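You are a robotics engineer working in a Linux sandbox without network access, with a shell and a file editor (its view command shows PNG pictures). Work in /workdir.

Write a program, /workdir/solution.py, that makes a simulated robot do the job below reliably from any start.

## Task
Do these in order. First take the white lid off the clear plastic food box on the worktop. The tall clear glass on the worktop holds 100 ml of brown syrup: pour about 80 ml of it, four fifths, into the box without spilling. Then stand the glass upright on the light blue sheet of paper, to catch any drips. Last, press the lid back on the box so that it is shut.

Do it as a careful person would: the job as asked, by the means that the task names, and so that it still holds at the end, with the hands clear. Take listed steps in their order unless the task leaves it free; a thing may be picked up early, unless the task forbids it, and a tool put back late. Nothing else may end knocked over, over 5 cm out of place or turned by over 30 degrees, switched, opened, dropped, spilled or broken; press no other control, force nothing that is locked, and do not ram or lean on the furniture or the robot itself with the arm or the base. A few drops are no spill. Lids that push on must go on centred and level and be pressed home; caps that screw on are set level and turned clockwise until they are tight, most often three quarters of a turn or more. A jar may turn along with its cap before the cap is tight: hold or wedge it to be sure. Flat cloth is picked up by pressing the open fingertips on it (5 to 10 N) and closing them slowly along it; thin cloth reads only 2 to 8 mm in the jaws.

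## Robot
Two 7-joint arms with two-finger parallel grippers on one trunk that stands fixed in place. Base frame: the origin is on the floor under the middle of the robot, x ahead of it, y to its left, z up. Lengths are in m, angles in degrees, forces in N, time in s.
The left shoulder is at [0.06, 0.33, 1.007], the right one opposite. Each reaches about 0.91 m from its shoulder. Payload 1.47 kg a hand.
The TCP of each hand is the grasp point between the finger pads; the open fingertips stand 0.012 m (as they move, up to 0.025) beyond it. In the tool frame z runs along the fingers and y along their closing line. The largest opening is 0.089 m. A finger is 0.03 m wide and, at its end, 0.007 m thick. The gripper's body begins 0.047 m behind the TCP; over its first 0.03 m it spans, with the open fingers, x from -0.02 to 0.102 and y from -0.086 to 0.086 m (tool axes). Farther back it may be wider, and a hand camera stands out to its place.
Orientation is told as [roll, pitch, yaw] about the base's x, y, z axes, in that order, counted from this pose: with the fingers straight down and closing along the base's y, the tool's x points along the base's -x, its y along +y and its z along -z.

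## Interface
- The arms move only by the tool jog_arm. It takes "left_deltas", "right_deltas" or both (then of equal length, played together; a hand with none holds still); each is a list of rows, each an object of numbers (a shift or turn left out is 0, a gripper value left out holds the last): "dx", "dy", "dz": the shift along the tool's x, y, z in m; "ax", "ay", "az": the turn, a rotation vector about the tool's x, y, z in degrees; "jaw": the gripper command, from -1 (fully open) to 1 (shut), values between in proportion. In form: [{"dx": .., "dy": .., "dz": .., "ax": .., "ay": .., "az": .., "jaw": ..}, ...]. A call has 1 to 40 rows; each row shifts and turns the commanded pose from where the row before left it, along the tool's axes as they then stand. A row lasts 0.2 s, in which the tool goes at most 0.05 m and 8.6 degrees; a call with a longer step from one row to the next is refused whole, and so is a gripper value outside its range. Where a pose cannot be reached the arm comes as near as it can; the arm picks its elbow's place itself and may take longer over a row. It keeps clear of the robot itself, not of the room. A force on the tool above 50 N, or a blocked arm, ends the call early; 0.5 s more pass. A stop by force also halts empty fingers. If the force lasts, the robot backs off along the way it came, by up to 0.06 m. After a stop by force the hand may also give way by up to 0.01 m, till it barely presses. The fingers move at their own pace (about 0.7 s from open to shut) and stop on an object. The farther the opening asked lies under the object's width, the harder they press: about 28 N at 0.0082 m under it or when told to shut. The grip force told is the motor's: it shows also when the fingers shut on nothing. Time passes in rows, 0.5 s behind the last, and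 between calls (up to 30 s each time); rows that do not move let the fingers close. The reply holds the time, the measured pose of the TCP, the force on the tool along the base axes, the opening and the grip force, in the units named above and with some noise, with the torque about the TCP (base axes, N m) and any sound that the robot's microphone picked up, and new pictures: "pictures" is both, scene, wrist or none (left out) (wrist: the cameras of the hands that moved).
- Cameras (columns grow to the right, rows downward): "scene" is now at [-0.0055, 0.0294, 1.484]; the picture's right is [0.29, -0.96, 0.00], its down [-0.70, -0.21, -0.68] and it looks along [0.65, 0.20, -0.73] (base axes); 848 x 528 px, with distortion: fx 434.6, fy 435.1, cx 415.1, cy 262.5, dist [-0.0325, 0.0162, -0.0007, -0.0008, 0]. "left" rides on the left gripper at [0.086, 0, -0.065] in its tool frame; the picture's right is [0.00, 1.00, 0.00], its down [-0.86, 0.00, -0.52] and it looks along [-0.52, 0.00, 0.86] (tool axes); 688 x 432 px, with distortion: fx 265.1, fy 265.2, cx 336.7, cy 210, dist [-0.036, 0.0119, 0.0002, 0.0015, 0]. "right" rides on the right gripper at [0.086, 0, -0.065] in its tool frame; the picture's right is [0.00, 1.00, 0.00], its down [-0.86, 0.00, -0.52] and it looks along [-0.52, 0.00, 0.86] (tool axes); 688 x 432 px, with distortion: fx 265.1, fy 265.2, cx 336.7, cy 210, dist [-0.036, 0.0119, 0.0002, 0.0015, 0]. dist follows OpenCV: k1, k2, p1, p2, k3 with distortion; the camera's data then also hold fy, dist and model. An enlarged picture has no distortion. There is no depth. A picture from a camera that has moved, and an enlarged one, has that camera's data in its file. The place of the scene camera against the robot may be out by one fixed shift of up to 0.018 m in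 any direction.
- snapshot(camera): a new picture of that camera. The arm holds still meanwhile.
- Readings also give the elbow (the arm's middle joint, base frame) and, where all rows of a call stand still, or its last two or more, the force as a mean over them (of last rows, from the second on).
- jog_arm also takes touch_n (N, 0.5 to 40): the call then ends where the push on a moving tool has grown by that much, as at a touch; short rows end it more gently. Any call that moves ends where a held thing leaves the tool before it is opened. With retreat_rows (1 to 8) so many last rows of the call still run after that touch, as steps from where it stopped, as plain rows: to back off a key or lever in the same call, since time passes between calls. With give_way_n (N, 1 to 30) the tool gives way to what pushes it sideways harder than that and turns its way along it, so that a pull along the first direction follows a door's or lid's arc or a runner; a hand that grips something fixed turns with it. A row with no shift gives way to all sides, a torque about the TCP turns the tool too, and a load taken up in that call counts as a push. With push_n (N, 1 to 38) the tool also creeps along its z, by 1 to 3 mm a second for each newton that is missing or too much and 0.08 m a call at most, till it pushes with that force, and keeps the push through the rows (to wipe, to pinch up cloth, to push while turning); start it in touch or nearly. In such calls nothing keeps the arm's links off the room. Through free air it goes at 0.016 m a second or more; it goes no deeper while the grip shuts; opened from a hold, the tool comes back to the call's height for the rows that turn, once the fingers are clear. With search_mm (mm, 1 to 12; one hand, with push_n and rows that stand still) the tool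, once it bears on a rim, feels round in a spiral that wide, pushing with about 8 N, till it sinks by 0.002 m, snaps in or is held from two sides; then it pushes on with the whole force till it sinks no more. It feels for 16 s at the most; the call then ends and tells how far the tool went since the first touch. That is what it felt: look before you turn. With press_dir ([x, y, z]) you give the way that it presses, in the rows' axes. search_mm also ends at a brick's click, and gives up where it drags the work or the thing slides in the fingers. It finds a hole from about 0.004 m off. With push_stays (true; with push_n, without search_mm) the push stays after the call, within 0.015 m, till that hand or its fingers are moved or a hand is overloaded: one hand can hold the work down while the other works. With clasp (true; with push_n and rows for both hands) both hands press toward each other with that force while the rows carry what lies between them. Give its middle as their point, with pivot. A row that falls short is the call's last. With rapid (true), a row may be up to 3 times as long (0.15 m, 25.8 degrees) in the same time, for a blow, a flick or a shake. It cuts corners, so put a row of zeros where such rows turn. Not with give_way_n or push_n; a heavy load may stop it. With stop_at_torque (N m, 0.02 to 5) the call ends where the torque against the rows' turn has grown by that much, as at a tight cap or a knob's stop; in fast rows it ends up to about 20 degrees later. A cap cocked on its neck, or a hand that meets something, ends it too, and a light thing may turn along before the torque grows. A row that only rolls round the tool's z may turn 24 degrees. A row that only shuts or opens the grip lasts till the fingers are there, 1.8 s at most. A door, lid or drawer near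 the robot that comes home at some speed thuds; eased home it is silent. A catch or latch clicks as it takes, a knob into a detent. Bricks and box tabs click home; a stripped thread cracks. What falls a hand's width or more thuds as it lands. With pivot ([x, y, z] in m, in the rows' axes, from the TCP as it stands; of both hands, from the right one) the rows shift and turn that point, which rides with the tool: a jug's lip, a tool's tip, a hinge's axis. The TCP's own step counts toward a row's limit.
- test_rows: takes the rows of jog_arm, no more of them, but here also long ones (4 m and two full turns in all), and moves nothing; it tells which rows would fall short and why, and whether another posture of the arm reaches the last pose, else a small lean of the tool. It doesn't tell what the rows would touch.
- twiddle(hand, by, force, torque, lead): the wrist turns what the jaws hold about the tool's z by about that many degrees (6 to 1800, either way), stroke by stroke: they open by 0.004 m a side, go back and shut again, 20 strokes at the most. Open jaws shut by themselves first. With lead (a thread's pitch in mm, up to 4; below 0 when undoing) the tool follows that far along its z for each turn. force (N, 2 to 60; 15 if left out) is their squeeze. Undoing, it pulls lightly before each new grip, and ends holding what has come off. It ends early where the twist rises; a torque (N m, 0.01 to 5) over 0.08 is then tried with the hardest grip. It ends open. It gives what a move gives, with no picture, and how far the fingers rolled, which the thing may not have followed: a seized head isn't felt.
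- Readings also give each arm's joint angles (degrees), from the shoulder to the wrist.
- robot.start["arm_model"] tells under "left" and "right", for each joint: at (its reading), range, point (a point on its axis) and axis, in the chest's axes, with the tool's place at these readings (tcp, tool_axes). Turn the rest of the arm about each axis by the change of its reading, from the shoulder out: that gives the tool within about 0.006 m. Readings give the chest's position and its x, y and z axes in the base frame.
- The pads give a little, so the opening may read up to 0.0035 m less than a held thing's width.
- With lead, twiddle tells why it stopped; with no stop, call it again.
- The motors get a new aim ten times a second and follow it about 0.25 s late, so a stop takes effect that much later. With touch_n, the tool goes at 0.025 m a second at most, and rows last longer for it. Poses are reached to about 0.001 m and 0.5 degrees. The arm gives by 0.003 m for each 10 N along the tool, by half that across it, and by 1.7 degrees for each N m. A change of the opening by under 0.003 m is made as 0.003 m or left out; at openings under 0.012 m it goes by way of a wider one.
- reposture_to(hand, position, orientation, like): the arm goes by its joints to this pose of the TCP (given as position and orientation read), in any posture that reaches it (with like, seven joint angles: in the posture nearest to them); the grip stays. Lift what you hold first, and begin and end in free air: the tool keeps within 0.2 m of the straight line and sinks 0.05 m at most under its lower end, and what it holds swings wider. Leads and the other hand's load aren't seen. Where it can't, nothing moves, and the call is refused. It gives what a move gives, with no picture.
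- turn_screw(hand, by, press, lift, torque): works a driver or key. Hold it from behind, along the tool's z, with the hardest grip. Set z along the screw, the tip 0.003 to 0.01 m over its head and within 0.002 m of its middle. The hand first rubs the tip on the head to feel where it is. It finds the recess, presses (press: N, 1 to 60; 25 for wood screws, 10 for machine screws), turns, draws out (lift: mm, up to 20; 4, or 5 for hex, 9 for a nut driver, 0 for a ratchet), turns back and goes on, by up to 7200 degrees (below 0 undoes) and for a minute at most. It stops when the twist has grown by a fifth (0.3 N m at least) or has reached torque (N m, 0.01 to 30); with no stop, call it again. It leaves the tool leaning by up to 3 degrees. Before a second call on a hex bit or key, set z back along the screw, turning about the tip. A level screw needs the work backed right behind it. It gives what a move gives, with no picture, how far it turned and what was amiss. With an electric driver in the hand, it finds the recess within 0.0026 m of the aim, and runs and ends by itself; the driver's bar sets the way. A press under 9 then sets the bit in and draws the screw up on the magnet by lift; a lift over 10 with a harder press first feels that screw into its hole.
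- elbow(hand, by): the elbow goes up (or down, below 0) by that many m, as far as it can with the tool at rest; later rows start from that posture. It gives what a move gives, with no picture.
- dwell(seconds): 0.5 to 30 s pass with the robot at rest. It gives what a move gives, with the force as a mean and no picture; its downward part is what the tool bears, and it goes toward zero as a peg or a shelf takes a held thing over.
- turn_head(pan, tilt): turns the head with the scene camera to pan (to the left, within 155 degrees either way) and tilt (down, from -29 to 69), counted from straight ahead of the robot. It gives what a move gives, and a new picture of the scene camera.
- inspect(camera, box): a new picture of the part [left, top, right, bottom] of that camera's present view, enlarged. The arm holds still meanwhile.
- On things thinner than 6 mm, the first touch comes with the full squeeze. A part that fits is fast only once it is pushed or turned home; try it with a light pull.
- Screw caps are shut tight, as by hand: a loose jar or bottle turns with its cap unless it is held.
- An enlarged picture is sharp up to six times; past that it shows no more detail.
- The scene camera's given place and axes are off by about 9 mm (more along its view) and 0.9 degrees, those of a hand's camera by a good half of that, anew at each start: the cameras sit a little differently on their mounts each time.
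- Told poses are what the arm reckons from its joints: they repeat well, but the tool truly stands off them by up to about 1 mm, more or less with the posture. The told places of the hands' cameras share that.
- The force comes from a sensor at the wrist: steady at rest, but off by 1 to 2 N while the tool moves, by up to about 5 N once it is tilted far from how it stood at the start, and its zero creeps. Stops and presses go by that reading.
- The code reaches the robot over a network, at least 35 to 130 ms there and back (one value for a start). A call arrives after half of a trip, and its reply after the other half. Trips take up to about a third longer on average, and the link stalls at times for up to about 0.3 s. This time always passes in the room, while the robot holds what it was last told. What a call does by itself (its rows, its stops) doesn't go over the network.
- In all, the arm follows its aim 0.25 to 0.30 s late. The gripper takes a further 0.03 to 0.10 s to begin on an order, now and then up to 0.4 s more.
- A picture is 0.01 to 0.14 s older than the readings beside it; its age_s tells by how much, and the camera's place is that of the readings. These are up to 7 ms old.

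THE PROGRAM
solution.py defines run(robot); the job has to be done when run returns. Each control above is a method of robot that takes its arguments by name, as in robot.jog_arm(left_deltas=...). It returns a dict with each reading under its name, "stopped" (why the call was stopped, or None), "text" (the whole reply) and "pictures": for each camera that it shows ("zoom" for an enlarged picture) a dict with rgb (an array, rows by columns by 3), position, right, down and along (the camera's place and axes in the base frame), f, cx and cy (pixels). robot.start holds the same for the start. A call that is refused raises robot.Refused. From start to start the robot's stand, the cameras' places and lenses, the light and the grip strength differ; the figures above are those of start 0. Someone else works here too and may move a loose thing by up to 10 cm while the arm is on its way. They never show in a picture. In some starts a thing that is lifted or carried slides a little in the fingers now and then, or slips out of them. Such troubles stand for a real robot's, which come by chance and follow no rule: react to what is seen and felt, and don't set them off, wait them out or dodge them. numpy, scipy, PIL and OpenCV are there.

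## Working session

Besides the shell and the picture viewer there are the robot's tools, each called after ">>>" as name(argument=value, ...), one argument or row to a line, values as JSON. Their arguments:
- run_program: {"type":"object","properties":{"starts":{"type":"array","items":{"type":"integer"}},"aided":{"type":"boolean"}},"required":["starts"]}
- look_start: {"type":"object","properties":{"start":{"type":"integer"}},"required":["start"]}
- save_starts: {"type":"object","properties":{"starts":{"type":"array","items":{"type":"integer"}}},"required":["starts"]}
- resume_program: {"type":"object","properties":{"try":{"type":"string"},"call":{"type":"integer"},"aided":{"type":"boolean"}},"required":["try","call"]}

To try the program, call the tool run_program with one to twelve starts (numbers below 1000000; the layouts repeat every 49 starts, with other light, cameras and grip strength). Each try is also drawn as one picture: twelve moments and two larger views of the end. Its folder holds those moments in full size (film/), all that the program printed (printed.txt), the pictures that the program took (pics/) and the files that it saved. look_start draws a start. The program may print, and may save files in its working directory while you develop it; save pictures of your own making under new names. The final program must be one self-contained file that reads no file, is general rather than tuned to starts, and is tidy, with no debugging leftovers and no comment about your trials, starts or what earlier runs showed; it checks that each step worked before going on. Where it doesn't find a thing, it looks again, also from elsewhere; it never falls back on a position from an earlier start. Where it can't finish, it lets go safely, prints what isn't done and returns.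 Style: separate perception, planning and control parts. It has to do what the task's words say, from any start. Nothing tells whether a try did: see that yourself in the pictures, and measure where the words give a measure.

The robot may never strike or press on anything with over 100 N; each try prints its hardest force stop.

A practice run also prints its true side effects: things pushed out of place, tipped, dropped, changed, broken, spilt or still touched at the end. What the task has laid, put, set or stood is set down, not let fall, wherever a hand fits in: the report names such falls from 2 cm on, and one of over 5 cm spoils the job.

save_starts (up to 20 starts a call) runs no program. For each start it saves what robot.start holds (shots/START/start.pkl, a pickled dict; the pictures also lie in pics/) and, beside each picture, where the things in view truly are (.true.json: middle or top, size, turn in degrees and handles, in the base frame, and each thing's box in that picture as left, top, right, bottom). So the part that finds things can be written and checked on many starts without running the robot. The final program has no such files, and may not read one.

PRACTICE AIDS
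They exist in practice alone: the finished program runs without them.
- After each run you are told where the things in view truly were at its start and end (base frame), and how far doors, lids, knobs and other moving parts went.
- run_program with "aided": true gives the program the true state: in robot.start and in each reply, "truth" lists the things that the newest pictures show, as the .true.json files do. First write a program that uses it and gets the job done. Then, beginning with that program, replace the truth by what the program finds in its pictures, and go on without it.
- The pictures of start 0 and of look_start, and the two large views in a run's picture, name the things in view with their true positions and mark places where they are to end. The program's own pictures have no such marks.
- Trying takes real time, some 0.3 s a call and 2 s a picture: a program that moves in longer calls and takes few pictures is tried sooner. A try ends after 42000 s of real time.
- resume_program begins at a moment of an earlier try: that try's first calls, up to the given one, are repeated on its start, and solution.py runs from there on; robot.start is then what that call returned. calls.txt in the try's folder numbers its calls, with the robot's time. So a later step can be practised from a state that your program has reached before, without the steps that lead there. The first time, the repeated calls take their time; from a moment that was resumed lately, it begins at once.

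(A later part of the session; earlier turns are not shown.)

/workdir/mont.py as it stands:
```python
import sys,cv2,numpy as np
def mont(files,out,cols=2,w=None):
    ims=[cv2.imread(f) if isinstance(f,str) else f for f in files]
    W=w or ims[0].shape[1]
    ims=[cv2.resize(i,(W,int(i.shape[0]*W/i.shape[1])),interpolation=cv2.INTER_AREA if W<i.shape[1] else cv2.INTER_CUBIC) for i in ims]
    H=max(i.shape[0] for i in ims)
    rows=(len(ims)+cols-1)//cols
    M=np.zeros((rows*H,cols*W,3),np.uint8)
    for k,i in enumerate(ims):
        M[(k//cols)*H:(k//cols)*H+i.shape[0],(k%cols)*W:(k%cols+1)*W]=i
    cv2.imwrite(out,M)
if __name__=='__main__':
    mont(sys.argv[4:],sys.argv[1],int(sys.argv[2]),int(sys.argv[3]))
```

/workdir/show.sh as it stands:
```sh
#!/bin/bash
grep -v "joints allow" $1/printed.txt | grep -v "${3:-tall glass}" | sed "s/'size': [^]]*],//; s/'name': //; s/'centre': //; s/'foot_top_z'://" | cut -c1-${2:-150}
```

>>> run_program(
  starts=[4],
  aided=true,
)

```text
start 4: the program ran to its end; ended at 38 s after 54 calls; force stops 0; side effects: food box is still touched; food box/cap is still touched; picture: runs/013_start4/film.png
truly, at the start (base frame, m): food box middle [0.465, 0.1, 0.944], turned -90.0 degrees; tall glass middle [0.62, -0.12, 0.989], turned -90.0 degrees; craft paper middle [0.785, -0.12, 0.914], its own corners [[0.713, -0.058, 0.914], [0.705, -0.172, 0.916], [0.857, -0.182, 0.914], [0.864, -0.069, 0.914]], 100% lying open; lid middle [0.465, 0.1, 0.973], turned -90.0 degrees
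truly, at the end (base frame, m): food box middle [0.465, 0.101, 0.945], turned -90.0 degrees; tall glass middle [0.62, -0.12, 0.989], turned -90.0 degrees; craft paper middle [0.785, -0.12, 0.914], its own corners [[0.713, -0.058, 0.914], [0.705, -0.172, 0.916], [0.857, -0.182, 0.914], [0.864, -0.069, 0.914]], 100% lying open; lid middle [0.465, 0.098, 0.992], turned -90.0 degrees; middle cupboard drawer middle [0.693, 0.0, 0.79], slid to 0.0 (shut 0.0, open 0.575); note paper middle [0.785, 0.05, 0.914], its own corners [[0.711, 0.094, 0.914], [0.72, -0.006, 0.916], [0.859, 0.006, 0.914], [0.85, 0.106, 0.914]], 100% lying open; crayon middle [0.75, -0.255, 0.918], turned -69.0 degrees; glue stick middle [0.855, 0.347, 0.957], turned -142.0 degrees; top left drawer unit drawer middle [0.693, 0.5, 0.789], slid to 0.0 (shut 0.0, open 0.575); crayon middle [0.808, -0.25, 0.918], turned -104.0 degrees
truly, parts that move: middle cupboard drawer slides from 0 (shut) to 575 (open) mm: 0 at the start, 0 to 0 on the way, 0 at the end; glue slides from 0 (shut) to 20 (open) mm: 8 at the start, 8 to 8 on the way, 8 at the end; top left drawer unit drawer slides from 0 (shut) to 575 (open) mm: 0 at the start, 0 to 0 on the way, 0 at the end; glue stick knob turns from 0 (shut) to 1800 (open) degrees: 720 at the start, 720 to 720 on the way, 720 at the end
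[0.162, 0.09, 0.061], 'yaw': -90.0, 'tilt': 0, 'foot_top_z': [0.914, 0.976]}
   TRUE  {'name': 'tall glass', 'centre': [0.62, -0.12, 0.989], 'size': [0.064, 0.062, 0.15], 'yaw': -90.0, 'tilt': 0, 'foot_top_z': [0.914, 1.064]}
   TRUE  {'name': 'lid', 'centre': [0.465, 0.1, 0.976], 'size': [0.17, 0.098, 0.017], 'yaw': -90.0, 'tilt': 1, 'foot_top_z': [0.965, 0.987]}
t=34.4 left pos [0.4653, 0.2055, 0.9673] ('err', [0.3, 0.8, -0.3]) ori [0.4, 69.6, 90.4] F [-0.2, 2.3, -1.7] T [0.2, 0.05, -0.12] gap 0.05 27.9 J [-7.7, 3.4, -6.3, 132.3, 66.3, 85.0, -137.1] stop None
    ["left joints allow a turn about the tool's z of: [30.0, -310.0]"]
   TRUE  {'name': 'food box', 'centre': [0.465, 0.1, 0.945], 'size': [0.162, 0.09, 0.061], 'yaw': -90.0, 'tilt': 1, 'foot_top_z': [0.914, 0.976]}
   TRUE  {'name': 'tall glass', 'centre': [0.62, -0.12, 0.989], 'size': [0.064, 0.062, 0.15], 'yaw': -90.0, 'tilt': 0, 'foot_top_z': [0.914, 1.064]}
   TRUE  {'name': 'lid', 'centre': [0.465, 0.1, 0.981], 'size': [0.17, 0.098, 0.017], 'yaw': -90.0, 'tilt': 3, 'foot_top_z': [0.969, 0.994]}
t=35.9 left pos [0.4655, 0.2052, 0.9789] ('err', [0.5, 0.5, -0.7]) ori [0.3, 69.7, 90.4] F [-0.1, 1.4, -1.7] T [0.15, 0.04, -0.04] gap 0.05 27.8 J [-7.8, 2.1, -6.3, 132.0, 66.0, 85.7, -135.5] stop None
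    ["left joints allow a turn about the tool's z of: [30.0, -310.0]"]
   TRUE  {'name': 'food box', 'centre': [0.466, 0.1, 0.945], 'size': [0.162, 0.09, 0.061], 'yaw': -90.0, 'tilt': 1, 'foot_top_z': [0.914, 0.976]}
   TRUE  {'name': 'tall glass', 'centre': [0.62, -0.12, 0.989], 'size': [0.064, 0.062, 0.15], 'yaw': -90.0, 'tilt': 0, 'foot_top_z': [0.914, 1.064]}
   TRUE  {'name': 'lid', 'centre': [0.465, 0.099, 0.987], 'size': [0.17, 0.098, 0.017], 'yaw': -90.0, 'tilt': 7, 'foot_top_z': [0.967, 1.006]}
t=37.3 left pos [0.4654, 0.2045, 0.9908] ('err', [0.4, -0.2, -0.8]) ori [0.4, 69.6, 90.4] F [0.0, -0.5, -1.9] T [0.18, 0.05, 0.01] gap 0.05 28.3 J [-7.7, 0.7, -6.3, 131.6, 65.8, 86.2, -133.9] stop None
    ["left joints allow a turn about the tool's z of: [40.0, -300.0]"]
   TRUE  {'name': 'food box', 'centre': [0.465, 0.101, 0.945], 'size': [0.162, 0.09, 0.061], 'yaw': -90.0, 'tilt': 1, 'foot_top_z': [0.914, 0.976]}
   TRUE  {'name': 'tall glass', 'centre': [0.62, -0.12, 0.989], 'size': [0.064, 0.062, 0.15], 'yaw': -90.0, 'tilt': 0, 'foot_top_z': [0.914, 1.064]}
   TRUE  {'name': 'lid', 'centre': [0.465, 0.098, 0.992], 'size': [0.17, 0.098, 0.017], 'yaw': -90.0, 'tilt': 12, 'foot_top_z': [0.966, 1.017]}
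```

```bash
cd /workdir; ./show.sh runs/013_start4 | tail -70; cd runs/013_start4; python3 ../../mont.py /tmp/m.png 2 700 s*[0-9].png l3.png 
```

```text
t=15.2 left pos [0.4653, 0.2347, 0.9547] ('err', [0.3, 0.0, -0.9]) ori [0.4, 70.1, 90.4] F [0.1, 0.0, -0.6] T [-0.07, 0.0, -0.02] gap 0.0639 0.0 J [-1
t=17.8 left pos [0.4653, 0.2046, 0.9552] ('err', [0.3, -0.1, -0.4]) ori [0.2, 70.0, 90.3] F [0.2, -0.2, -0.3] T [-0.03, 0.01, -0.04] gap 0.0639 0.1 J 
t=19.4 left pos [0.4658, 0.2044, 0.9551]  ori [0.3, 70.0, 90.2] F [-1.4, -0.3, 0.1] T [-0.05, 0.01, -0.09] gap 0.05 27.7 J [-7.7, 5.2, -6.2, 132.5, 66
   TRUE  {'food box', [0.465, 0.1, 0.944],  'yaw': -90.0, 'tilt': 0,  [0.914, 0.975]}
   TRUE  {'lid', [0.465, 0.1, 0.973],  'yaw': -90.0, 'tilt': 0,  [0.965, 0.982]}
t=20.3 right pos [0.4657, 0.0376, 0.9437] ('err', [0.7, 0.2, 1.4]) ori [0.0, 63.8, -90.2] F [0.6, 1.1, 1.9] T [-0.06, 0.0, -0.27] gap 0.0789 27.6 J [2
LF [-1.6, -0.3, -0.2] [-0.09, 0.0, 0.0]
   TRUE  {'food box', [0.466, 0.1, 0.945],  'yaw': -90.0, 'tilt': 0,  [0.914, 0.975]}
   TRUE  {'lid', [0.466, 0.1, 0.974],  'yaw': -90.0, 'tilt': 0,  [0.965, 0.982]}
t=21.4 right pos [0.4659, 0.0374, 0.9439] ('err', [0.9, 0.6, 1.3]) ori [0.2, 61.4, -90.0] F [1.0, 1.0, 1.2] T [-0.04, 0.02, -0.25] gap 0.0789 28.0 J [
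LF [-1.6, 0.0, -0.2] [-0.05, -0.03, -0.06]
   TRUE  {'food box', [0.466, 0.1, 0.945],  'yaw': -90.0, 'tilt': 0,  [0.914, 0.975]}
   TRUE  {'lid', [0.466, 0.1, 0.974],  'yaw': -90.0, 'tilt': 0,  [0.965, 0.982]}
t=22.2 right pos [0.4661, 0.0363, 0.9439] ('err', [1.1, 0.1, 1.0]) ori [0.0, 58.7, -90.1] F [0.5, 1.4, 2.6] T [-0.09, 0.01, -0.24] gap 0.0789 28.0 J [
LF [-1.5, -0.8, -0.3] [-0.03, 0.04, -0.01]
   TRUE  {'food box', [0.466, 0.1, 0.944],  'yaw': -90.0, 'tilt': 0,  [0.914, 0.975]}
   TRUE  {'lid', [0.466, 0.1, 0.973],  'yaw': -90.0, 'tilt': 0,  [0.965, 0.982]}
t=23.1 right pos [0.4658, 0.0359, 0.9444] ('err', [0.8, 0.2, 1.1]) ori [-0.1, 56.3, -90.3] F [0.4, 1.8, 1.7] T [-0.06, -0.04, -0.08] gap 0.0789 27.4 J
LF [-1.2, -0.9, -0.5] [-0.06, 0.06, -0.1]
   TRUE  {'food box', [0.466, 0.1, 0.944],  'yaw': -90.0, 'tilt': 0,  [0.914, 0.975]}
   TRUE  {'lid', [0.466, 0.1, 0.974],  'yaw': -90.0, 'tilt': 0,  [0.965, 0.982]}
t=24.0 right pos [0.4651, 0.0352, 0.9451] ('err', [0.1, 0.1, 1.5]) ori [0.4, 53.9, -90.0] F [1.0, 2.2, 2.2] T [-0.1, 0.1, -0.06] gap 0.0789 28.1 J [28
LF [-0.7, -2.1, -0.2] [-0.07, -0.05, -0.15]
   TRUE  {'food box', [0.465, 0.1, 0.945],  'yaw': -90.0, 'tilt': 0,  [0.914, 0.975]}
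   TRUE  {'lid', [0.465, 0.1, 0.974],  'yaw': -90.0, 'tilt': 0,  [0.965, 0.982]}
t=25.0 right pos [0.4655, 0.0351, 0.9453] ('err', [0.5, 0.5, 1.3]) ori [0.2, 51.3, -89.9] F [0.3, 3.0, 2.6] T [-0.12, 0.1, -0.07] gap 0.0789 27.5 J [2
LF [-0.6, -1.8, 0.2] [-0.01, -0.01, -0.07]
   TRUE  {'food box', [0.465, 0.1, 0.944],  'yaw': -90.0, 'tilt': 0,  [0.914, 0.975]}
   TRUE  {'lid', [0.465, 0.1, 0.974],  'yaw': -90.0, 'tilt': 0,  [0.965, 0.982]}
t=25.9 right pos [0.4656, 0.0345, 0.9456] ('err', [0.6, 0.4, 1.1]) ori [0.0, 49.0, -90.1] F [0.0, 2.2, 2.0] T [-0.01, -0.01, -0.05] gap 0.0789 27.2 J 
LF [-0.3, -1.6, -0.2] [-0.06, 0.08, -0.02]
   TRUE  {'food box', [0.465, 0.1, 0.944],  'yaw': -90.0, 'tilt': 0,  [0.914, 0.975]}
   TRUE  {'lid', [0.465, 0.1, 0.974],  'yaw': -90.0, 'tilt': 0,  [0.965, 0.982]}
t=26.9 right pos [0.466, 0.0335, 0.9466] ('err', [1.0, -0.1, 1.7]) ori [0.3, 46.1, -89.8] F [0.0, 2.8, 2.5] T [-0.25, 0.18, -0.02] gap 0.0789 27.6 J [
LF [-0.5, -1.2, 2.0] [-0.18, -0.02, -0.07]
   TRUE  {'food box', [0.465, 0.1, 0.945],  'yaw': -90.0, 'tilt': 0,  [0.914, 0.976]}
   TRUE  {'lid', [0.465, 0.1, 0.975],  'yaw': -90.0, 'tilt': 1,  [0.966, 0.985]}
t=27.9 right pos [0.4657, 0.033, 0.947] ('err', [0.7, -0.1, 1.6]) ori [0.1, 43.7, -90.2] F [0.7, 0.9, 3.0] T [-0.09, 0.14, -0.14] gap 0.0789 27.8 J [3
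LF [-0.4, -1.2, 2.3] [-0.09, -0.01, -0.03]
   TRUE  {'food box', [0.465, 0.099, 0.945],  'yaw': -90.0, 'tilt': 0,  [0.914, 0.975]}
   TRUE  {'lid', [0.465, 0.1, 0.975],  'yaw': -90.0, 'tilt': 1,  [0.966, 0.985]}
t=29.0 right pos [0.4656, 0.033, 0.9477] ('err', [0.6, 0.4, 1.9]) ori [0.1, 41.6, -90.2] F [-0.1, -0.3, 3.1] T [0.09, 0.19, 0.05] gap 0.0789 27.8 J [3
LF [-0.3, -0.9, 2.4] [-0.14, -0.01, -0.07]
   TRUE  {'food box', [0.465, 0.1, 0.945],  'yaw': -90.0, 'tilt': 0,  [0.914, 0.975]}
   TRUE  {'lid', [0.465, 0.1, 0.975],  'yaw': -90.0, 'tilt': 1,  [0.966, 0.985]}
t=30.1 right pos [0.4654, 0.0324, 0.9477] ('err', [0.4, 0.2, 1.3]) ori [0.1, 39.1, -90.2] F [-0.4, 1.4, 3.1] T [0.17, 0.14, -0.02] gap 0.0789 27.6 J [
LF [-0.1, -1.2, 2.5] [-0.11, -0.03, -0.05]
   TRUE  {'food box', [0.465, 0.1, 0.944],  'yaw': -90.0, 'tilt': 0,  [0.914, 0.975]}
   TRUE  {'lid', [0.465, 0.1, 0.975],  'yaw': -90.0, 'tilt': 1,  [0.966, 0.985]}
t=31.1 right pos [0.4657, 0.0319, 0.9484] ('err', [0.7, 0.1, 1.5]) ori [0.1, 36.7, -90.1] F [0.1, 2.6, 2.5] T [0.29, 0.1, 0.01] gap 0.0789 28.1 J [32.
LF [0.3, -0.4, 1.9] [-0.24, -0.01, -0.14]
   TRUE  {'food box', [0.465, 0.1, 0.945],  'yaw': -90.0, 'tilt': 0,  [0.914, 0.976]}
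   TRUE  {'lid', [0.465, 0.1, 0.976],  'yaw': -90.0, 'tilt': 1,  [0.966, 0.986]}
t=31.9 right pos [0.4659, 0.0312, 0.9488] ('err', [0.9, -0.2, 1.4]) ori [0.1, 34.2, -90.0] F [-1.9, -0.2, 4.0] T [0.25, -0.13, 0.0] gap 0.0789 27.7 J 
LF [0.0, -0.6, 1.8] [-0.17, -0.06, 0.13]
   TRUE  {'food box', [0.465, 0.1, 0.945],  'yaw': -90.0, 'tilt': 0,  [0.914, 0.975]}
   TRUE  {'lid', [0.465, 0.1, 0.976],  'yaw': -90.0, 'tilt': 1,  [0.966, 0.986]}
t=32.8 right pos [0.4658, 0.0303, 0.9494] ('err', [0.8, -0.8, 1.4]) ori [0.2, 31.6, -89.9] F [-0.4, -0.4, 2.9] T [0.21, 0.09, 0.01] gap 0.0789 27.5 J 
LF [-0.5, -0.3, 1.7] [-0.15, -0.03, 0.04]
   TRUE  {'food box', [0.465, 0.1, 0.945],  'yaw': -90.0, 'tilt': 0,  [0.914, 0.976]}
   TRUE  {'lid', [0.465, 0.1, 0.976],  'yaw': -90.0, 'tilt': 1,  [0.965, 0.987]}
t=34.4 left pos [0.4653, 0.2055, 0.9673] ('err', [0.3, 0.8, -0.3]) ori [0.4, 69.6, 90.4] F [-0.2, 2.3, -1.7] T [0.2, 0.05, -0.12] gap 0.05 27.9 J [-7.
   TRUE  {'food box', [0.465, 0.1, 0.945],  'yaw': -90.0, 'tilt': 1,  [0.914, 0.976]}
   TRUE  {'lid', [0.465, 0.1, 0.981],  'yaw': -90.0, 'tilt': 3,  [0.969, 0.994]}
t=35.9 left pos [0.4655, 0.2052, 0.9789] ('err', [0.5, 0.5, -0.7]) ori [0.3, 69.7, 90.4] F [-0.1, 1.4, -1.7] T [0.15, 0.04, -0.04] gap 0.05 27.8 J [-7
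   TRUE  {'food box', [0.466, 0.1, 0.945],  'yaw': -90.0, 'tilt': 1,  [0.914, 0.976]}
   TRUE  {'lid', [0.465, 0.099, 0.987],  'yaw': -90.0, 'tilt': 7,  [0.967, 1.006]}
t=37.3 left pos [0.4654, 0.2045, 0.9908] ('err', [0.4, -0.2, -0.8]) ori [0.4, 69.6, 90.4] F [0.0, -0.5, -1.9] T [0.18, 0.05, 0.01] gap 0.05 28.3 J [-7
   TRUE  {'food box', [0.465, 0.101, 0.945],  'yaw': -90.0, 'tilt': 1,  [0.914, 0.976]}
   TRUE  {'lid', [0.465, 0.098, 0.992],  'yaw': -90.0, 'tilt': 12,  [0.966, 1.017]}
```

View /tmp/m.png

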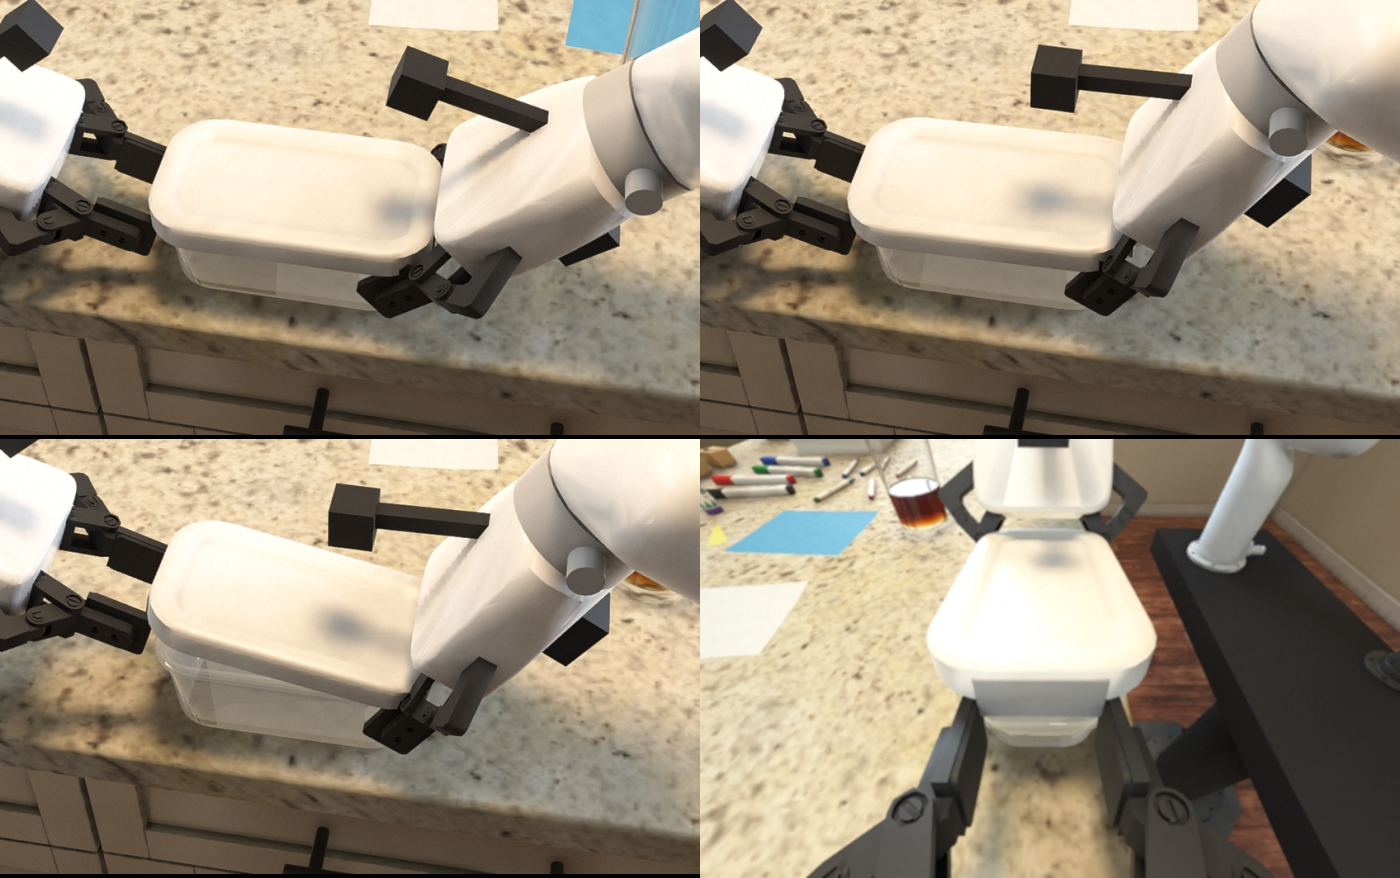

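```bash
cd /workdir && ls && cat lib.py && cat e7.py && cat kin.py && cat geo.py && cat show.sh mk.sh mont.py
```

```text
e1.py
e2.py
e3.py
e4.py
e5.py
e6.py
e7.py
geo.py
kin.py
lib.py
mk.sh
mont.py
pics
runs
shots
show.sh
solution.py
start0
tab.py
import numpy as np, cv2, pickle, time
from scipy.spatial.transform import Rotation as Rot
R0=np.diag([-1.,1.,-1.])
def ori2R(o): return Rot.from_euler('xyz',o,degrees=True).as_matrix()@R0
def R2ori(R): return Rot.from_matrix(R@R0.T).as_euler('xyz',degrees=True)
def unit(v): v=np.asarray(v,float); return v/np.linalg.norm(v)
def frame(z,x):
    z=unit(z); x=np.asarray(x,float); x=unit(x-z*(x@z)); return np.column_stack([x,np.cross(z,x),z])
def rot(axis,deg): return Rot.from_rotvec(unit(axis)*np.radians(deg)).as_matrix()
def project(c,P):
    P=np.atleast_2d(P)-c['position']
    z=P@c['along']; x=P@c['right']/z; y=P@c['down']/z
    k1,k2,p1,p2,k3=c.get('dist',[0]*5)
    r=x*x+y*y; g=1+k1*r+k2*r*r
    xd=x*g+2*p1*x*y+p2*(r+2*x*x); yd=y*g+p1*(r+2*y*y)+2*p2*x*y
    return np.column_stack([c['f']*xd+c['cx'],c.get('fy',c['f'])*yd+c['cy']])
class Bot:
    def __init__(s,robot):
        s.r=robot; s.last=robot.start; s.n=0
        s.p={};s.R={}
        for h in('left','right'): s.sync(h)
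    def sync(s,h):
        s.p[h]=np.array(s.last[h+'_position']); s.R[h]=ori2R(s.last[h+'_orientation'])
    def rows(s,h,p,R,n):
        p0,R0_=s.p[h],s.R[h]; rv=Rot.from_matrix(R0_.T@R).as_rotvec()
        out=[]
        for i in range(n):
            Ri=R0_@Rot.from_rotvec(rv*i/n).as_matrix()
            d=Ri.T@(p-p0)/n; a=np.degrees(rv)/n
            out.append(dict(dx=d[0],dy=d[1],dz=d[2],ax=a[0],ay=a[1],az=a[2]))
        return [{k:float(v) for k,v in r.items()} for r in out]
    def steps(s,h,p,R,v,w):
        return max(1,int(np.ceil(max(np.linalg.norm(p-s.p[h])/v,np.degrees(Rot.from_matrix(s.R[h].T@R).magnitude())/w))))
    def move(s,h,p=None,R=None,v=.04,w=8,jaw=None,**kw):
        p=s.p[h] if p is None else np.array(p,float); R=s.R[h] if R is None else R
        n=s.steps(h,p,R,v,w); rows=s.rows(h,p,R,n)
        if jaw is not None: rows[0]['jaw']=float(jaw)
        for i in range(0,n,40):
            s.last=s.r.jog_arm(**{h+'_deltas':rows[i:i+40]},**kw)
            if s.last['stopped']: break
        s.p[h],s.R[h]=p,R
        if s.last['stopped'] or 'push_n' in kw or 'give_way_n' in kw: s.sync(h)
        s.say(h,p)
        return s.last
    def say(s,h,p=None):
        l=s.last
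        print(f"t={l['t']} {h} pos",l[h+'_position'],'' if p is None else ('err',np.round((np.array(l[h+'_position'])-p)*1000,1).tolist()),'ori',l[h+'_orientation'],'F',l[h+'_force'],'T',l[h+'_wrist_torque'],'gap',l[h+'_finger_gap'],l[h+'_grip_force'],'J',l[h+'_joint angles'],'stop',l['stopped'])
        ex=[x for x in l['text'].split('\n') if not x.startswith(('left_','right_','t:','chest','head pan'))]
        if ex: print('   ',ex)
    def repost(s,h,p,R,like=None):
        kw={} if like is None else dict(like=list(like))
        s.last=s.r.reposture_to(hand=h,position=[float(x) for x in p],orientation=[float(x) for x in R2ori(R)],**kw)
        s.sync(h); s.say(h,p)
    def snap(s,cam,name=None):
        r=s.r.snapshot(camera=cam); c=r['pictures'][cam]
        if name: s.save(c,name)
        return c
    def zoom(s,cam,box,name=None):
        r=s.r.inspect(camera=cam,box=[int(x) for x in box]); c=r['pictures']['zoom']
        if name: s.save(c,name)
        return c
    def save(s,c,name):
        cv2.imwrite(name+'.png',c['rgb'][...,::-1]); pickle.dump(c,open(name+'.pkl','wb'))
def truth(r):
    return {t['name']:t for t in r['truth']} if isinstance(r['truth'],list) else r['truth']
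def tipext(g): return .012+np.sqrt(.055**2-(.035465-(.0888-g)/2)**2)-.04204
def jawfor(g): return float(np.clip(1-2*g/.0888,-1,1))
def zoomat(b,cam,P,w,name):
    c=b.snap(cam)
    u,v=project(c,P)[0]
    H,W=c['rgb'].shape[:2]
    h=w*H/W
    u=np.clip(u,w/2,W-w/2); v=np.clip(v,h/2,H-h/2)
    return b.zoom(cam,[u-w/2,v-h/2,u+w/2,v+h/2],name)
def tr(b,tag=''):
    r=b.r.snapshot(camera='scene')
    for t in r.get('truth',[]):
        if t['name'] in('lid','food box','tall glass'): print('   TRUE',tag,t)
    return {t['name']:t for t in r.get('truth',[])}
def grip(b,h,g):
    b.last=b.r.jog_arm(**{h+'_deltas':[{'jaw':jawfor(g)}]}); b.say(h)
def both(b,pl=None,pr=None,Rl=None,Rr=None,v=.03,w=6,**kw):
    T={'left':(pl,Rl),'right':(pr,Rr)}
    T={h:(b.p[h] if p is None else np.array(p,float),b.R[h] if R is None else R) for h,(p,R) in T.items()}
    n=max(b.steps(h,*T[h],v,w) for h in T)
    b.last=b.r.jog_arm(**{h+'_deltas':b.rows(h,*T[h],n) for h in T},**kw)
    for h in T:
        b.p[h],b.R[h]=T[h]
        if b.last['stopped'] or 'push_n' in kw: b.sync(h)
    b.say('left',T['left'][0]);b.say('right',T['right'][0])
def run(robot):
    b=Bot(robot)
    T=truth(robot.start)
    L=np.array(T['lid']['centre'])
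    robot.turn_head(pan=10,tilt=48)
    a=np.radians(24)
    R=frame([0,np.cos(a),-np.sin(a)],[0,0,1])
    b.repost('right',L+[0,-.16,.1],R,like=[39,12,-15,129,97,62,-137])
    b.move('right',[L[0],L[1]-.13,.942],R)
    b.move('right',[L[0],L[1]-.062,.942],R,v=.008)
    grip(b,'right',0)
    tr(b)
    a=np.radians(20)
    R=frame([0,-np.cos(a),-np.sin(a)],[0,0,1])
    b.repost('left',L+[0,.2,.1],R,like=[-18,11,1,132,73,96,-145])
    grip(b,'left',.064)
    off=R@np.array([.015,0,tipext(.051)])
    tip=np.array([L[0],L[1]+.0785,.9620])
    b.move('left',tip-off+[0,.03,0])
    b.move('left',tip-off,v=.003)
    grip(b,'left',.0)
    tr(b)
    piv=np.array([L[0],L[1]-.056,.956]); p0=b.p['right'].copy(); Rr=b.R['right'].copy()
    for k in range(1,15):
        Q=rot([1,0,0],-2.5*k)
        b.move('right',piv+Q@(p0-piv),Q@Rr,w=2.5)
        print('LF',b.last['left_force'],b.last['left_wrist_torque'])
        tr(b)
        if k%7==0: zoomat(b,'scene',L,200,f's{k:02d}')
    for k in range(3):
        b.move('left',b.p['left']+[0,0,.012],v=.004)
        tr(b)
    zoomat(b,'scene',L,200,'s20')
    b.snap('left','l3');b.snap('right','r3')
from lib import *
class Kin:
    def __init__(s,start,h):
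        m=start['arm_model'][h]
        C=np.array(start['chest axes']).T; o=np.array(start['chest position'])
        s.at=np.array(m['at']); s.lo,s.hi=np.array(m['range']).T
        s.pt=np.array(m['point'])@C.T+o; a=np.array(m['axis'])@C.T; s.ax=a/np.linalg.norm(a,axis=1)[:,None]
        s.tcp=C@np.array(m['tcp'])+o; s.R=Rot.from_matrix(C@np.array(m['tool_axes']).T).as_matrix()
    def fk(s,q):
        Rs=Rot.from_rotvec(s.ax*np.radians(q-s.at)[:,None]).as_matrix()
        R=np.eye(3);t=np.zeros(3);P=[];A=[]
        for i in range(7):
            P.append(R@s.pt[i]+t);A.append(R@s.ax[i])
            t=t+R@(s.pt[i]-Rs[i]@s.pt[i]);R=R@Rs[i]
        return R@s.tcp+t,R@s.R,np.array(P),np.array(A)
    def ik(s,p,R,q,it=80,pref=None):
        q=np.array(q,float)
        for _ in range(it):
            pp,RR,P,A=s.fk(q)
            e=np.r_[p-pp,.3*Rot.from_matrix(R@RR.T).as_rotvec()]
            if np.linalg.norm(e)<1e-4: return q
            J=np.vstack([np.cross(A,pp-P).T,.3*A.T])
            d=J.T@np.linalg.solve(J@J.T+1e-4*np.eye(6),e)
            d*=min(1,.3/np.abs(d).max())
            q=np.clip(q+np.degrees(d),s.lo+1,s.hi-1)
        return None
from lib import *
def ray(c,uv):
    uv=np.atleast_2d(np.asarray(uv,float))
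    K=np.array([[c['f'],0,c['cx']],[0,c.get('fy',c['f']),c['cy']],[0,0,1]])
    d=c.get('dist'); d=np.zeros(5) if d is None else np.asarray(d,float)
    n=cv2.undistortPoints(uv[:,None,:],K,d)[:,0]
    return n[:,:1]*c['right']+n[:,1:]*c['down']+c['along']
def hit(c,uv,ax,val):
    r=ray(c,uv); t=(val-c['position'][ax])/r[:,ax]
    return c['position']+r*t[:,None]
def load(f): return pickle.load(open(f,'rb'))
#!/bin/bash
grep -v "joints allow" $1/printed.txt | grep -v "${3:-tall glass}" | sed "s/'size': [^]]*],//; s/'name': //; s/'centre': //; s/'foot_top_z'://" | cut -c1-${2:-150}
#!/bin/bash
cat lib.py $1 > solution.py
import sys,cv2,numpy as np
def mont(files,out,cols=2,w=None):
    ims=[cv2.imread(f) if isinstance(f,str) else f for f in files]
    W=w or ims[0].shape[1]
    ims=[cv2.resize(i,(W,int(i.shape[0]*W/i.shape[1])),interpolation=cv2.INTER_AREA if W<i.shape[1] else cv2.INTER_CUBIC) for i in ims]
    H=max(i.shape[0] for i in ims)
    rows=(len(ims)+cols-1)//cols
    M=np.zeros((rows*H,cols*W,3),np.uint8)
    for k,i in enumerate(ims):
        M[(k//cols)*H:(k//cols)*H+i.shape[0],(k%cols)*W:(k%cols+1)*W]=i
    cv2.imwrite(out,M)
if __name__=='__main__':
    mont(sys.argv[4:],sys.argv[1],int(sys.argv[2]),int(sys.argv[3]))
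```

View /workdir/start0/pics/000_scene.png

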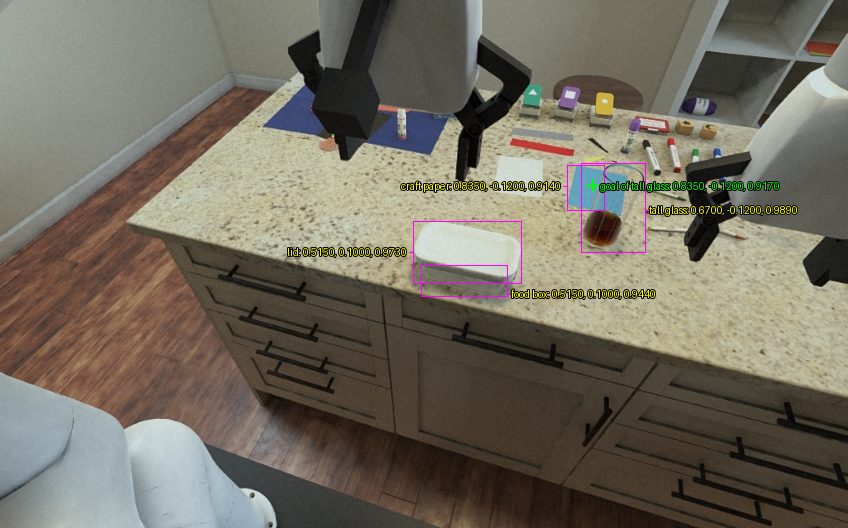

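```bash
cd /workdir && ls runs runs/013* && cat runs/013*/calls.txt | head -70 && ./show.sh runs/013* 220 | tail -50
```

```text
runs:
004_start4
005_start0
006_start4
007_start4
008_start4
009_start4
010_start4
011_start4
012_start4
013_start4

runs/013_start4:
calls.txt
film
film.png
l3.pkl
l3.png
pics
printed.txt
r3.pkl
r3.png
s07.pkl
s07.png
s14.pkl
s14.png
s20.pkl
s20.png
solution.py
1 1.2 s turn_head
2 3.6 s reposture_to
3 5.0 s jog_arm
4 7.4 s jog_arm
5 9.1 s jog_arm
6 9.1 s snapshot
7 12.1 s reposture_to
8 13.8 s jog_arm
9 15.2 s jog_arm
10 17.8 s jog_arm
11 19.4 s jog_arm
12 19.4 s snapshot
13 20.3 s jog_arm
14 20.4 s snapshot
15 21.4 s jog_arm
16 21.4 s snapshot
17 22.2 s jog_arm
18 22.3 s snapshot
19 23.1 s jog_arm
20 23.2 s snapshot
21 24.0 s jog_arm
22 24.0 s snapshot
23 25.0 s jog_arm
24 25.1 s snapshot
25 25.9 s jog_arm
26 25.9 s snapshot
27 26.0 s snapshot
28 26.1 s inspect
29 26.9 s jog_arm
30 26.9 s snapshot
31 27.9 s jog_arm
32 28.0 s snapshot
33 29.0 s jog_arm
34 29.1 s snapshot
35 30.1 s jog_arm
36 30.1 s snapshot
37 31.1 s jog_arm
38 31.1 s snapshot
39 31.9 s jog_arm
40 32.0 s snapshot
41 32.8 s jog_arm
42 32.8 s snapshot
43 32.9 s snapshot
44 33.0 s inspect
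45 34.4 s jog_arm
46 34.5 s snapshot
47 35.9 s jog_arm
48 35.9 s snapshot
49 37.3 s jog_arm
50 37.4 s snapshot
51 37.4 s snapshot
52 37.5 s inspect
53 37.6 s snapshot
54 37.6 s snapshot
   TRUE  {'lid', [0.466, 0.1, 0.974],  'yaw': -90.0, 'tilt': 0,  [0.965, 0.982]}
t=24.0 right pos [0.4651, 0.0352, 0.9451] ('err', [0.1, 0.1, 1.5]) ori [0.4, 53.9, -90.0] F [1.0, 2.2, 2.2] T [-0.1, 0.1, -0.06] gap 0.0789 28.1 J [28.5, 5.5, 0.6, 127.1, 76.7, 46.2, -117.7] stop None
LF [-0.7, -2.1, -0.2] [-0.07, -0.05, -0.15]
   TRUE  {'food box', [0.465, 0.1, 0.945],  'yaw': -90.0, 'tilt': 0,  [0.914, 0.975]}
   TRUE  {'lid', [0.465, 0.1, 0.974],  'yaw': -90.0, 'tilt': 0,  [0.965, 0.982]}
t=25.0 right pos [0.4655, 0.0351, 0.9453] ('err', [0.5, 0.5, 1.3]) ori [0.2, 51.3, -89.9] F [0.3, 3.0, 2.6] T [-0.12, 0.1, -0.07] gap 0.0789 27.5 J [29.0, 5.3, 0.8, 126.5, 73.0, 44.9, -114.1] stop None
LF [-0.6, -1.8, 0.2] [-0.01, -0.01, -0.07]
   TRUE  {'food box', [0.465, 0.1, 0.944],  'yaw': -90.0, 'tilt': 0,  [0.914, 0.975]}
   TRUE  {'lid', [0.465, 0.1, 0.974],  'yaw': -90.0, 'tilt': 0,  [0.965, 0.982]}
t=25.9 right pos [0.4656, 0.0345, 0.9456] ('err', [0.6, 0.4, 1.1]) ori [0.0, 49.0, -90.1] F [0.0, 2.2, 2.0] T [-0.01, -0.01, -0.05] gap 0.0789 27.2 J [29.5, 5.1, 0.9, 125.9, 69.3, 43.9, -110.5] stop None
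LF [-0.3, -1.6, -0.2] [-0.06, 0.08, -0.02]
   TRUE  {'food box', [0.465, 0.1, 0.944],  'yaw': -90.0, 'tilt': 0,  [0.914, 0.975]}
   TRUE  {'lid', [0.465, 0.1, 0.974],  'yaw': -90.0, 'tilt': 0,  [0.965, 0.982]}
t=26.9 right pos [0.466, 0.0335, 0.9466] ('err', [1.0, -0.1, 1.7]) ori [0.3, 46.1, -89.8] F [0.0, 2.8, 2.5] T [-0.25, 0.18, -0.02] gap 0.0789 27.6 J [30.1, 4.7, 1.0, 125.5, 64.9, 42.7, -106.4] stop None
LF [-0.5, -1.2, 2.0] [-0.18, -0.02, -0.07]
   TRUE  {'food box', [0.465, 0.1, 0.945],  'yaw': -90.0, 'tilt': 0,  [0.914, 0.976]}
   TRUE  {'lid', [0.465, 0.1, 0.975],  'yaw': -90.0, 'tilt': 1,  [0.966, 0.985]}
t=27.9 right pos [0.4657, 0.033, 0.947] ('err', [0.7, -0.1, 1.6]) ori [0.1, 43.7, -90.2] F [0.7, 0.9, 3.0] T [-0.09, 0.14, -0.14] gap 0.0789 27.8 J [30.7, 4.5, 1.1, 125.1, 61.0, 41.9, -102.4] stop None
LF [-0.4, -1.2, 2.3] [-0.09, -0.01, -0.03]
   TRUE  {'food box', [0.465, 0.099, 0.945],  'yaw': -90.0, 'tilt': 0,  [0.914, 0.975]}
   TRUE  {'lid', [0.465, 0.1, 0.975],  'yaw': -90.0, 'tilt': 1,  [0.966, 0.985]}
t=29.0 right pos [0.4656, 0.033, 0.9477] ('err', [0.6, 0.4, 1.9]) ori [0.1, 41.6, -90.2] F [-0.1, -0.3, 3.1] T [0.09, 0.19, 0.05] gap 0.0789 27.8 J [31.1, 4.4, 1.2, 124.5, 57.3, 41.5, -99.0] stop None
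LF [-0.3, -0.9, 2.4] [-0.14, -0.01, -0.07]
   TRUE  {'food box', [0.465, 0.1, 0.945],  'yaw': -90.0, 'tilt': 0,  [0.914, 0.975]}
   TRUE  {'lid', [0.465, 0.1, 0.975],  'yaw': -90.0, 'tilt': 1,  [0.966, 0.985]}
t=30.1 right pos [0.4654, 0.0324, 0.9477] ('err', [0.4, 0.2, 1.3]) ori [0.1, 39.1, -90.2] F [-0.4, 1.4, 3.1] T [0.17, 0.14, -0.02] gap 0.0789 27.6 J [31.6, 4.4, 1.2, 123.9, 53.1, 41.2, -95.1] stop None
LF [-0.1, -1.2, 2.5] [-0.11, -0.03, -0.05]
   TRUE  {'food box', [0.465, 0.1, 0.944],  'yaw': -90.0, 'tilt': 0,  [0.914, 0.975]}
   TRUE  {'lid', [0.465, 0.1, 0.975],  'yaw': -90.0, 'tilt': 1,  [0.966, 0.985]}
t=31.1 right pos [0.4657, 0.0319, 0.9484] ('err', [0.7, 0.1, 1.5]) ori [0.1, 36.7, -90.1] F [0.1, 2.6, 2.5] T [0.29, 0.1, 0.01] gap 0.0789 28.1 J [32.1, 4.4, 1.2, 123.2, 48.9, 41.3, -91.3] stop None
LF [0.3, -0.4, 1.9] [-0.24, -0.01, -0.14]
   TRUE  {'food box', [0.465, 0.1, 0.945],  'yaw': -90.0, 'tilt': 0,  [0.914, 0.976]}
   TRUE  {'lid', [0.465, 0.1, 0.976],  'yaw': -90.0, 'tilt': 1,  [0.966, 0.986]}
t=31.9 right pos [0.4659, 0.0312, 0.9488] ('err', [0.9, -0.2, 1.4]) ori [0.1, 34.2, -90.0] F [-1.9, -0.2, 4.0] T [0.25, -0.13, 0.0] gap 0.0789 27.7 J [32.6, 4.6, 1.1, 122.4, 44.5, 41.6, -87.4] stop None
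LF [0.0, -0.6, 1.8] [-0.17, -0.06, 0.13]
   TRUE  {'food box', [0.465, 0.1, 0.945],  'yaw': -90.0, 'tilt': 0,  [0.914, 0.975]}
   TRUE  {'lid', [0.465, 0.1, 0.976],  'yaw': -90.0, 'tilt': 1,  [0.966, 0.986]}
t=32.8 right pos [0.4658, 0.0303, 0.9494] ('err', [0.8, -0.8, 1.4]) ori [0.2, 31.6, -89.9] F [-0.4, -0.4, 2.9] T [0.21, 0.09, 0.01] gap 0.0789 27.5 J [33.1, 4.7, 1.1, 121.5, 40.1, 42.0, -83.4] stop None
LF [-0.5, -0.3, 1.7] [-0.15, -0.03, 0.04]
   TRUE  {'food box', [0.465, 0.1, 0.945],  'yaw': -90.0, 'tilt': 0,  [0.914, 0.976]}
   TRUE  {'lid', [0.465, 0.1, 0.976],  'yaw': -90.0, 'tilt': 1,  [0.965, 0.987]}
t=34.4 left pos [0.4653, 0.2055, 0.9673] ('err', [0.3, 0.8, -0.3]) ori [0.4, 69.6, 90.4] F [-0.2, 2.3, -1.7] T [0.2, 0.05, -0.12] gap 0.05 27.9 J [-7.7, 3.4, -6.3, 132.3, 66.3, 85.0, -137.1] stop None
   TRUE  {'food box', [0.465, 0.1, 0.945],  'yaw': -90.0, 'tilt': 1,  [0.914, 0.976]}
   TRUE  {'lid', [0.465, 0.1, 0.981],  'yaw': -90.0, 'tilt': 3,  [0.969, 0.994]}
t=35.9 left pos [0.4655, 0.2052, 0.9789] ('err', [0.5, 0.5, -0.7]) ori [0.3, 69.7, 90.4] F [-0.1, 1.4, -1.7] T [0.15, 0.04, -0.04] gap 0.05 27.8 J [-7.8, 2.1, -6.3, 132.0, 66.0, 85.7, -135.5] stop None
   TRUE  {'food box', [0.466, 0.1, 0.945],  'yaw': -90.0, 'tilt': 1,  [0.914, 0.976]}
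   TRUE  {'lid', [0.465, 0.099, 0.987],  'yaw': -90.0, 'tilt': 7,  [0.967, 1.006]}
t=37.3 left pos [0.4654, 0.2045, 0.9908] ('err', [0.4, -0.2, -0.8]) ori [0.4, 69.6, 90.4] F [0.0, -0.5, -1.9] T [0.18, 0.05, 0.01] gap 0.05 28.3 J [-7.7, 0.7, -6.3, 131.6, 65.8, 86.2, -133.9] stop None
   TRUE  {'food box', [0.465, 0.101, 0.945],  'yaw': -90.0, 'tilt': 1,  [0.914, 0.976]}
   TRUE  {'lid', [0.465, 0.098, 0.992],  'yaw': -90.0, 'tilt': 12,  [0.966, 1.017]}
```

```bash
cd /workdir && python mont.py /tmp/m.png 2 800 runs/013*/s07.png runs/013*/s20.png runs/013*/l3.png runs/013*/r3.png
```

```text
(no output)
```

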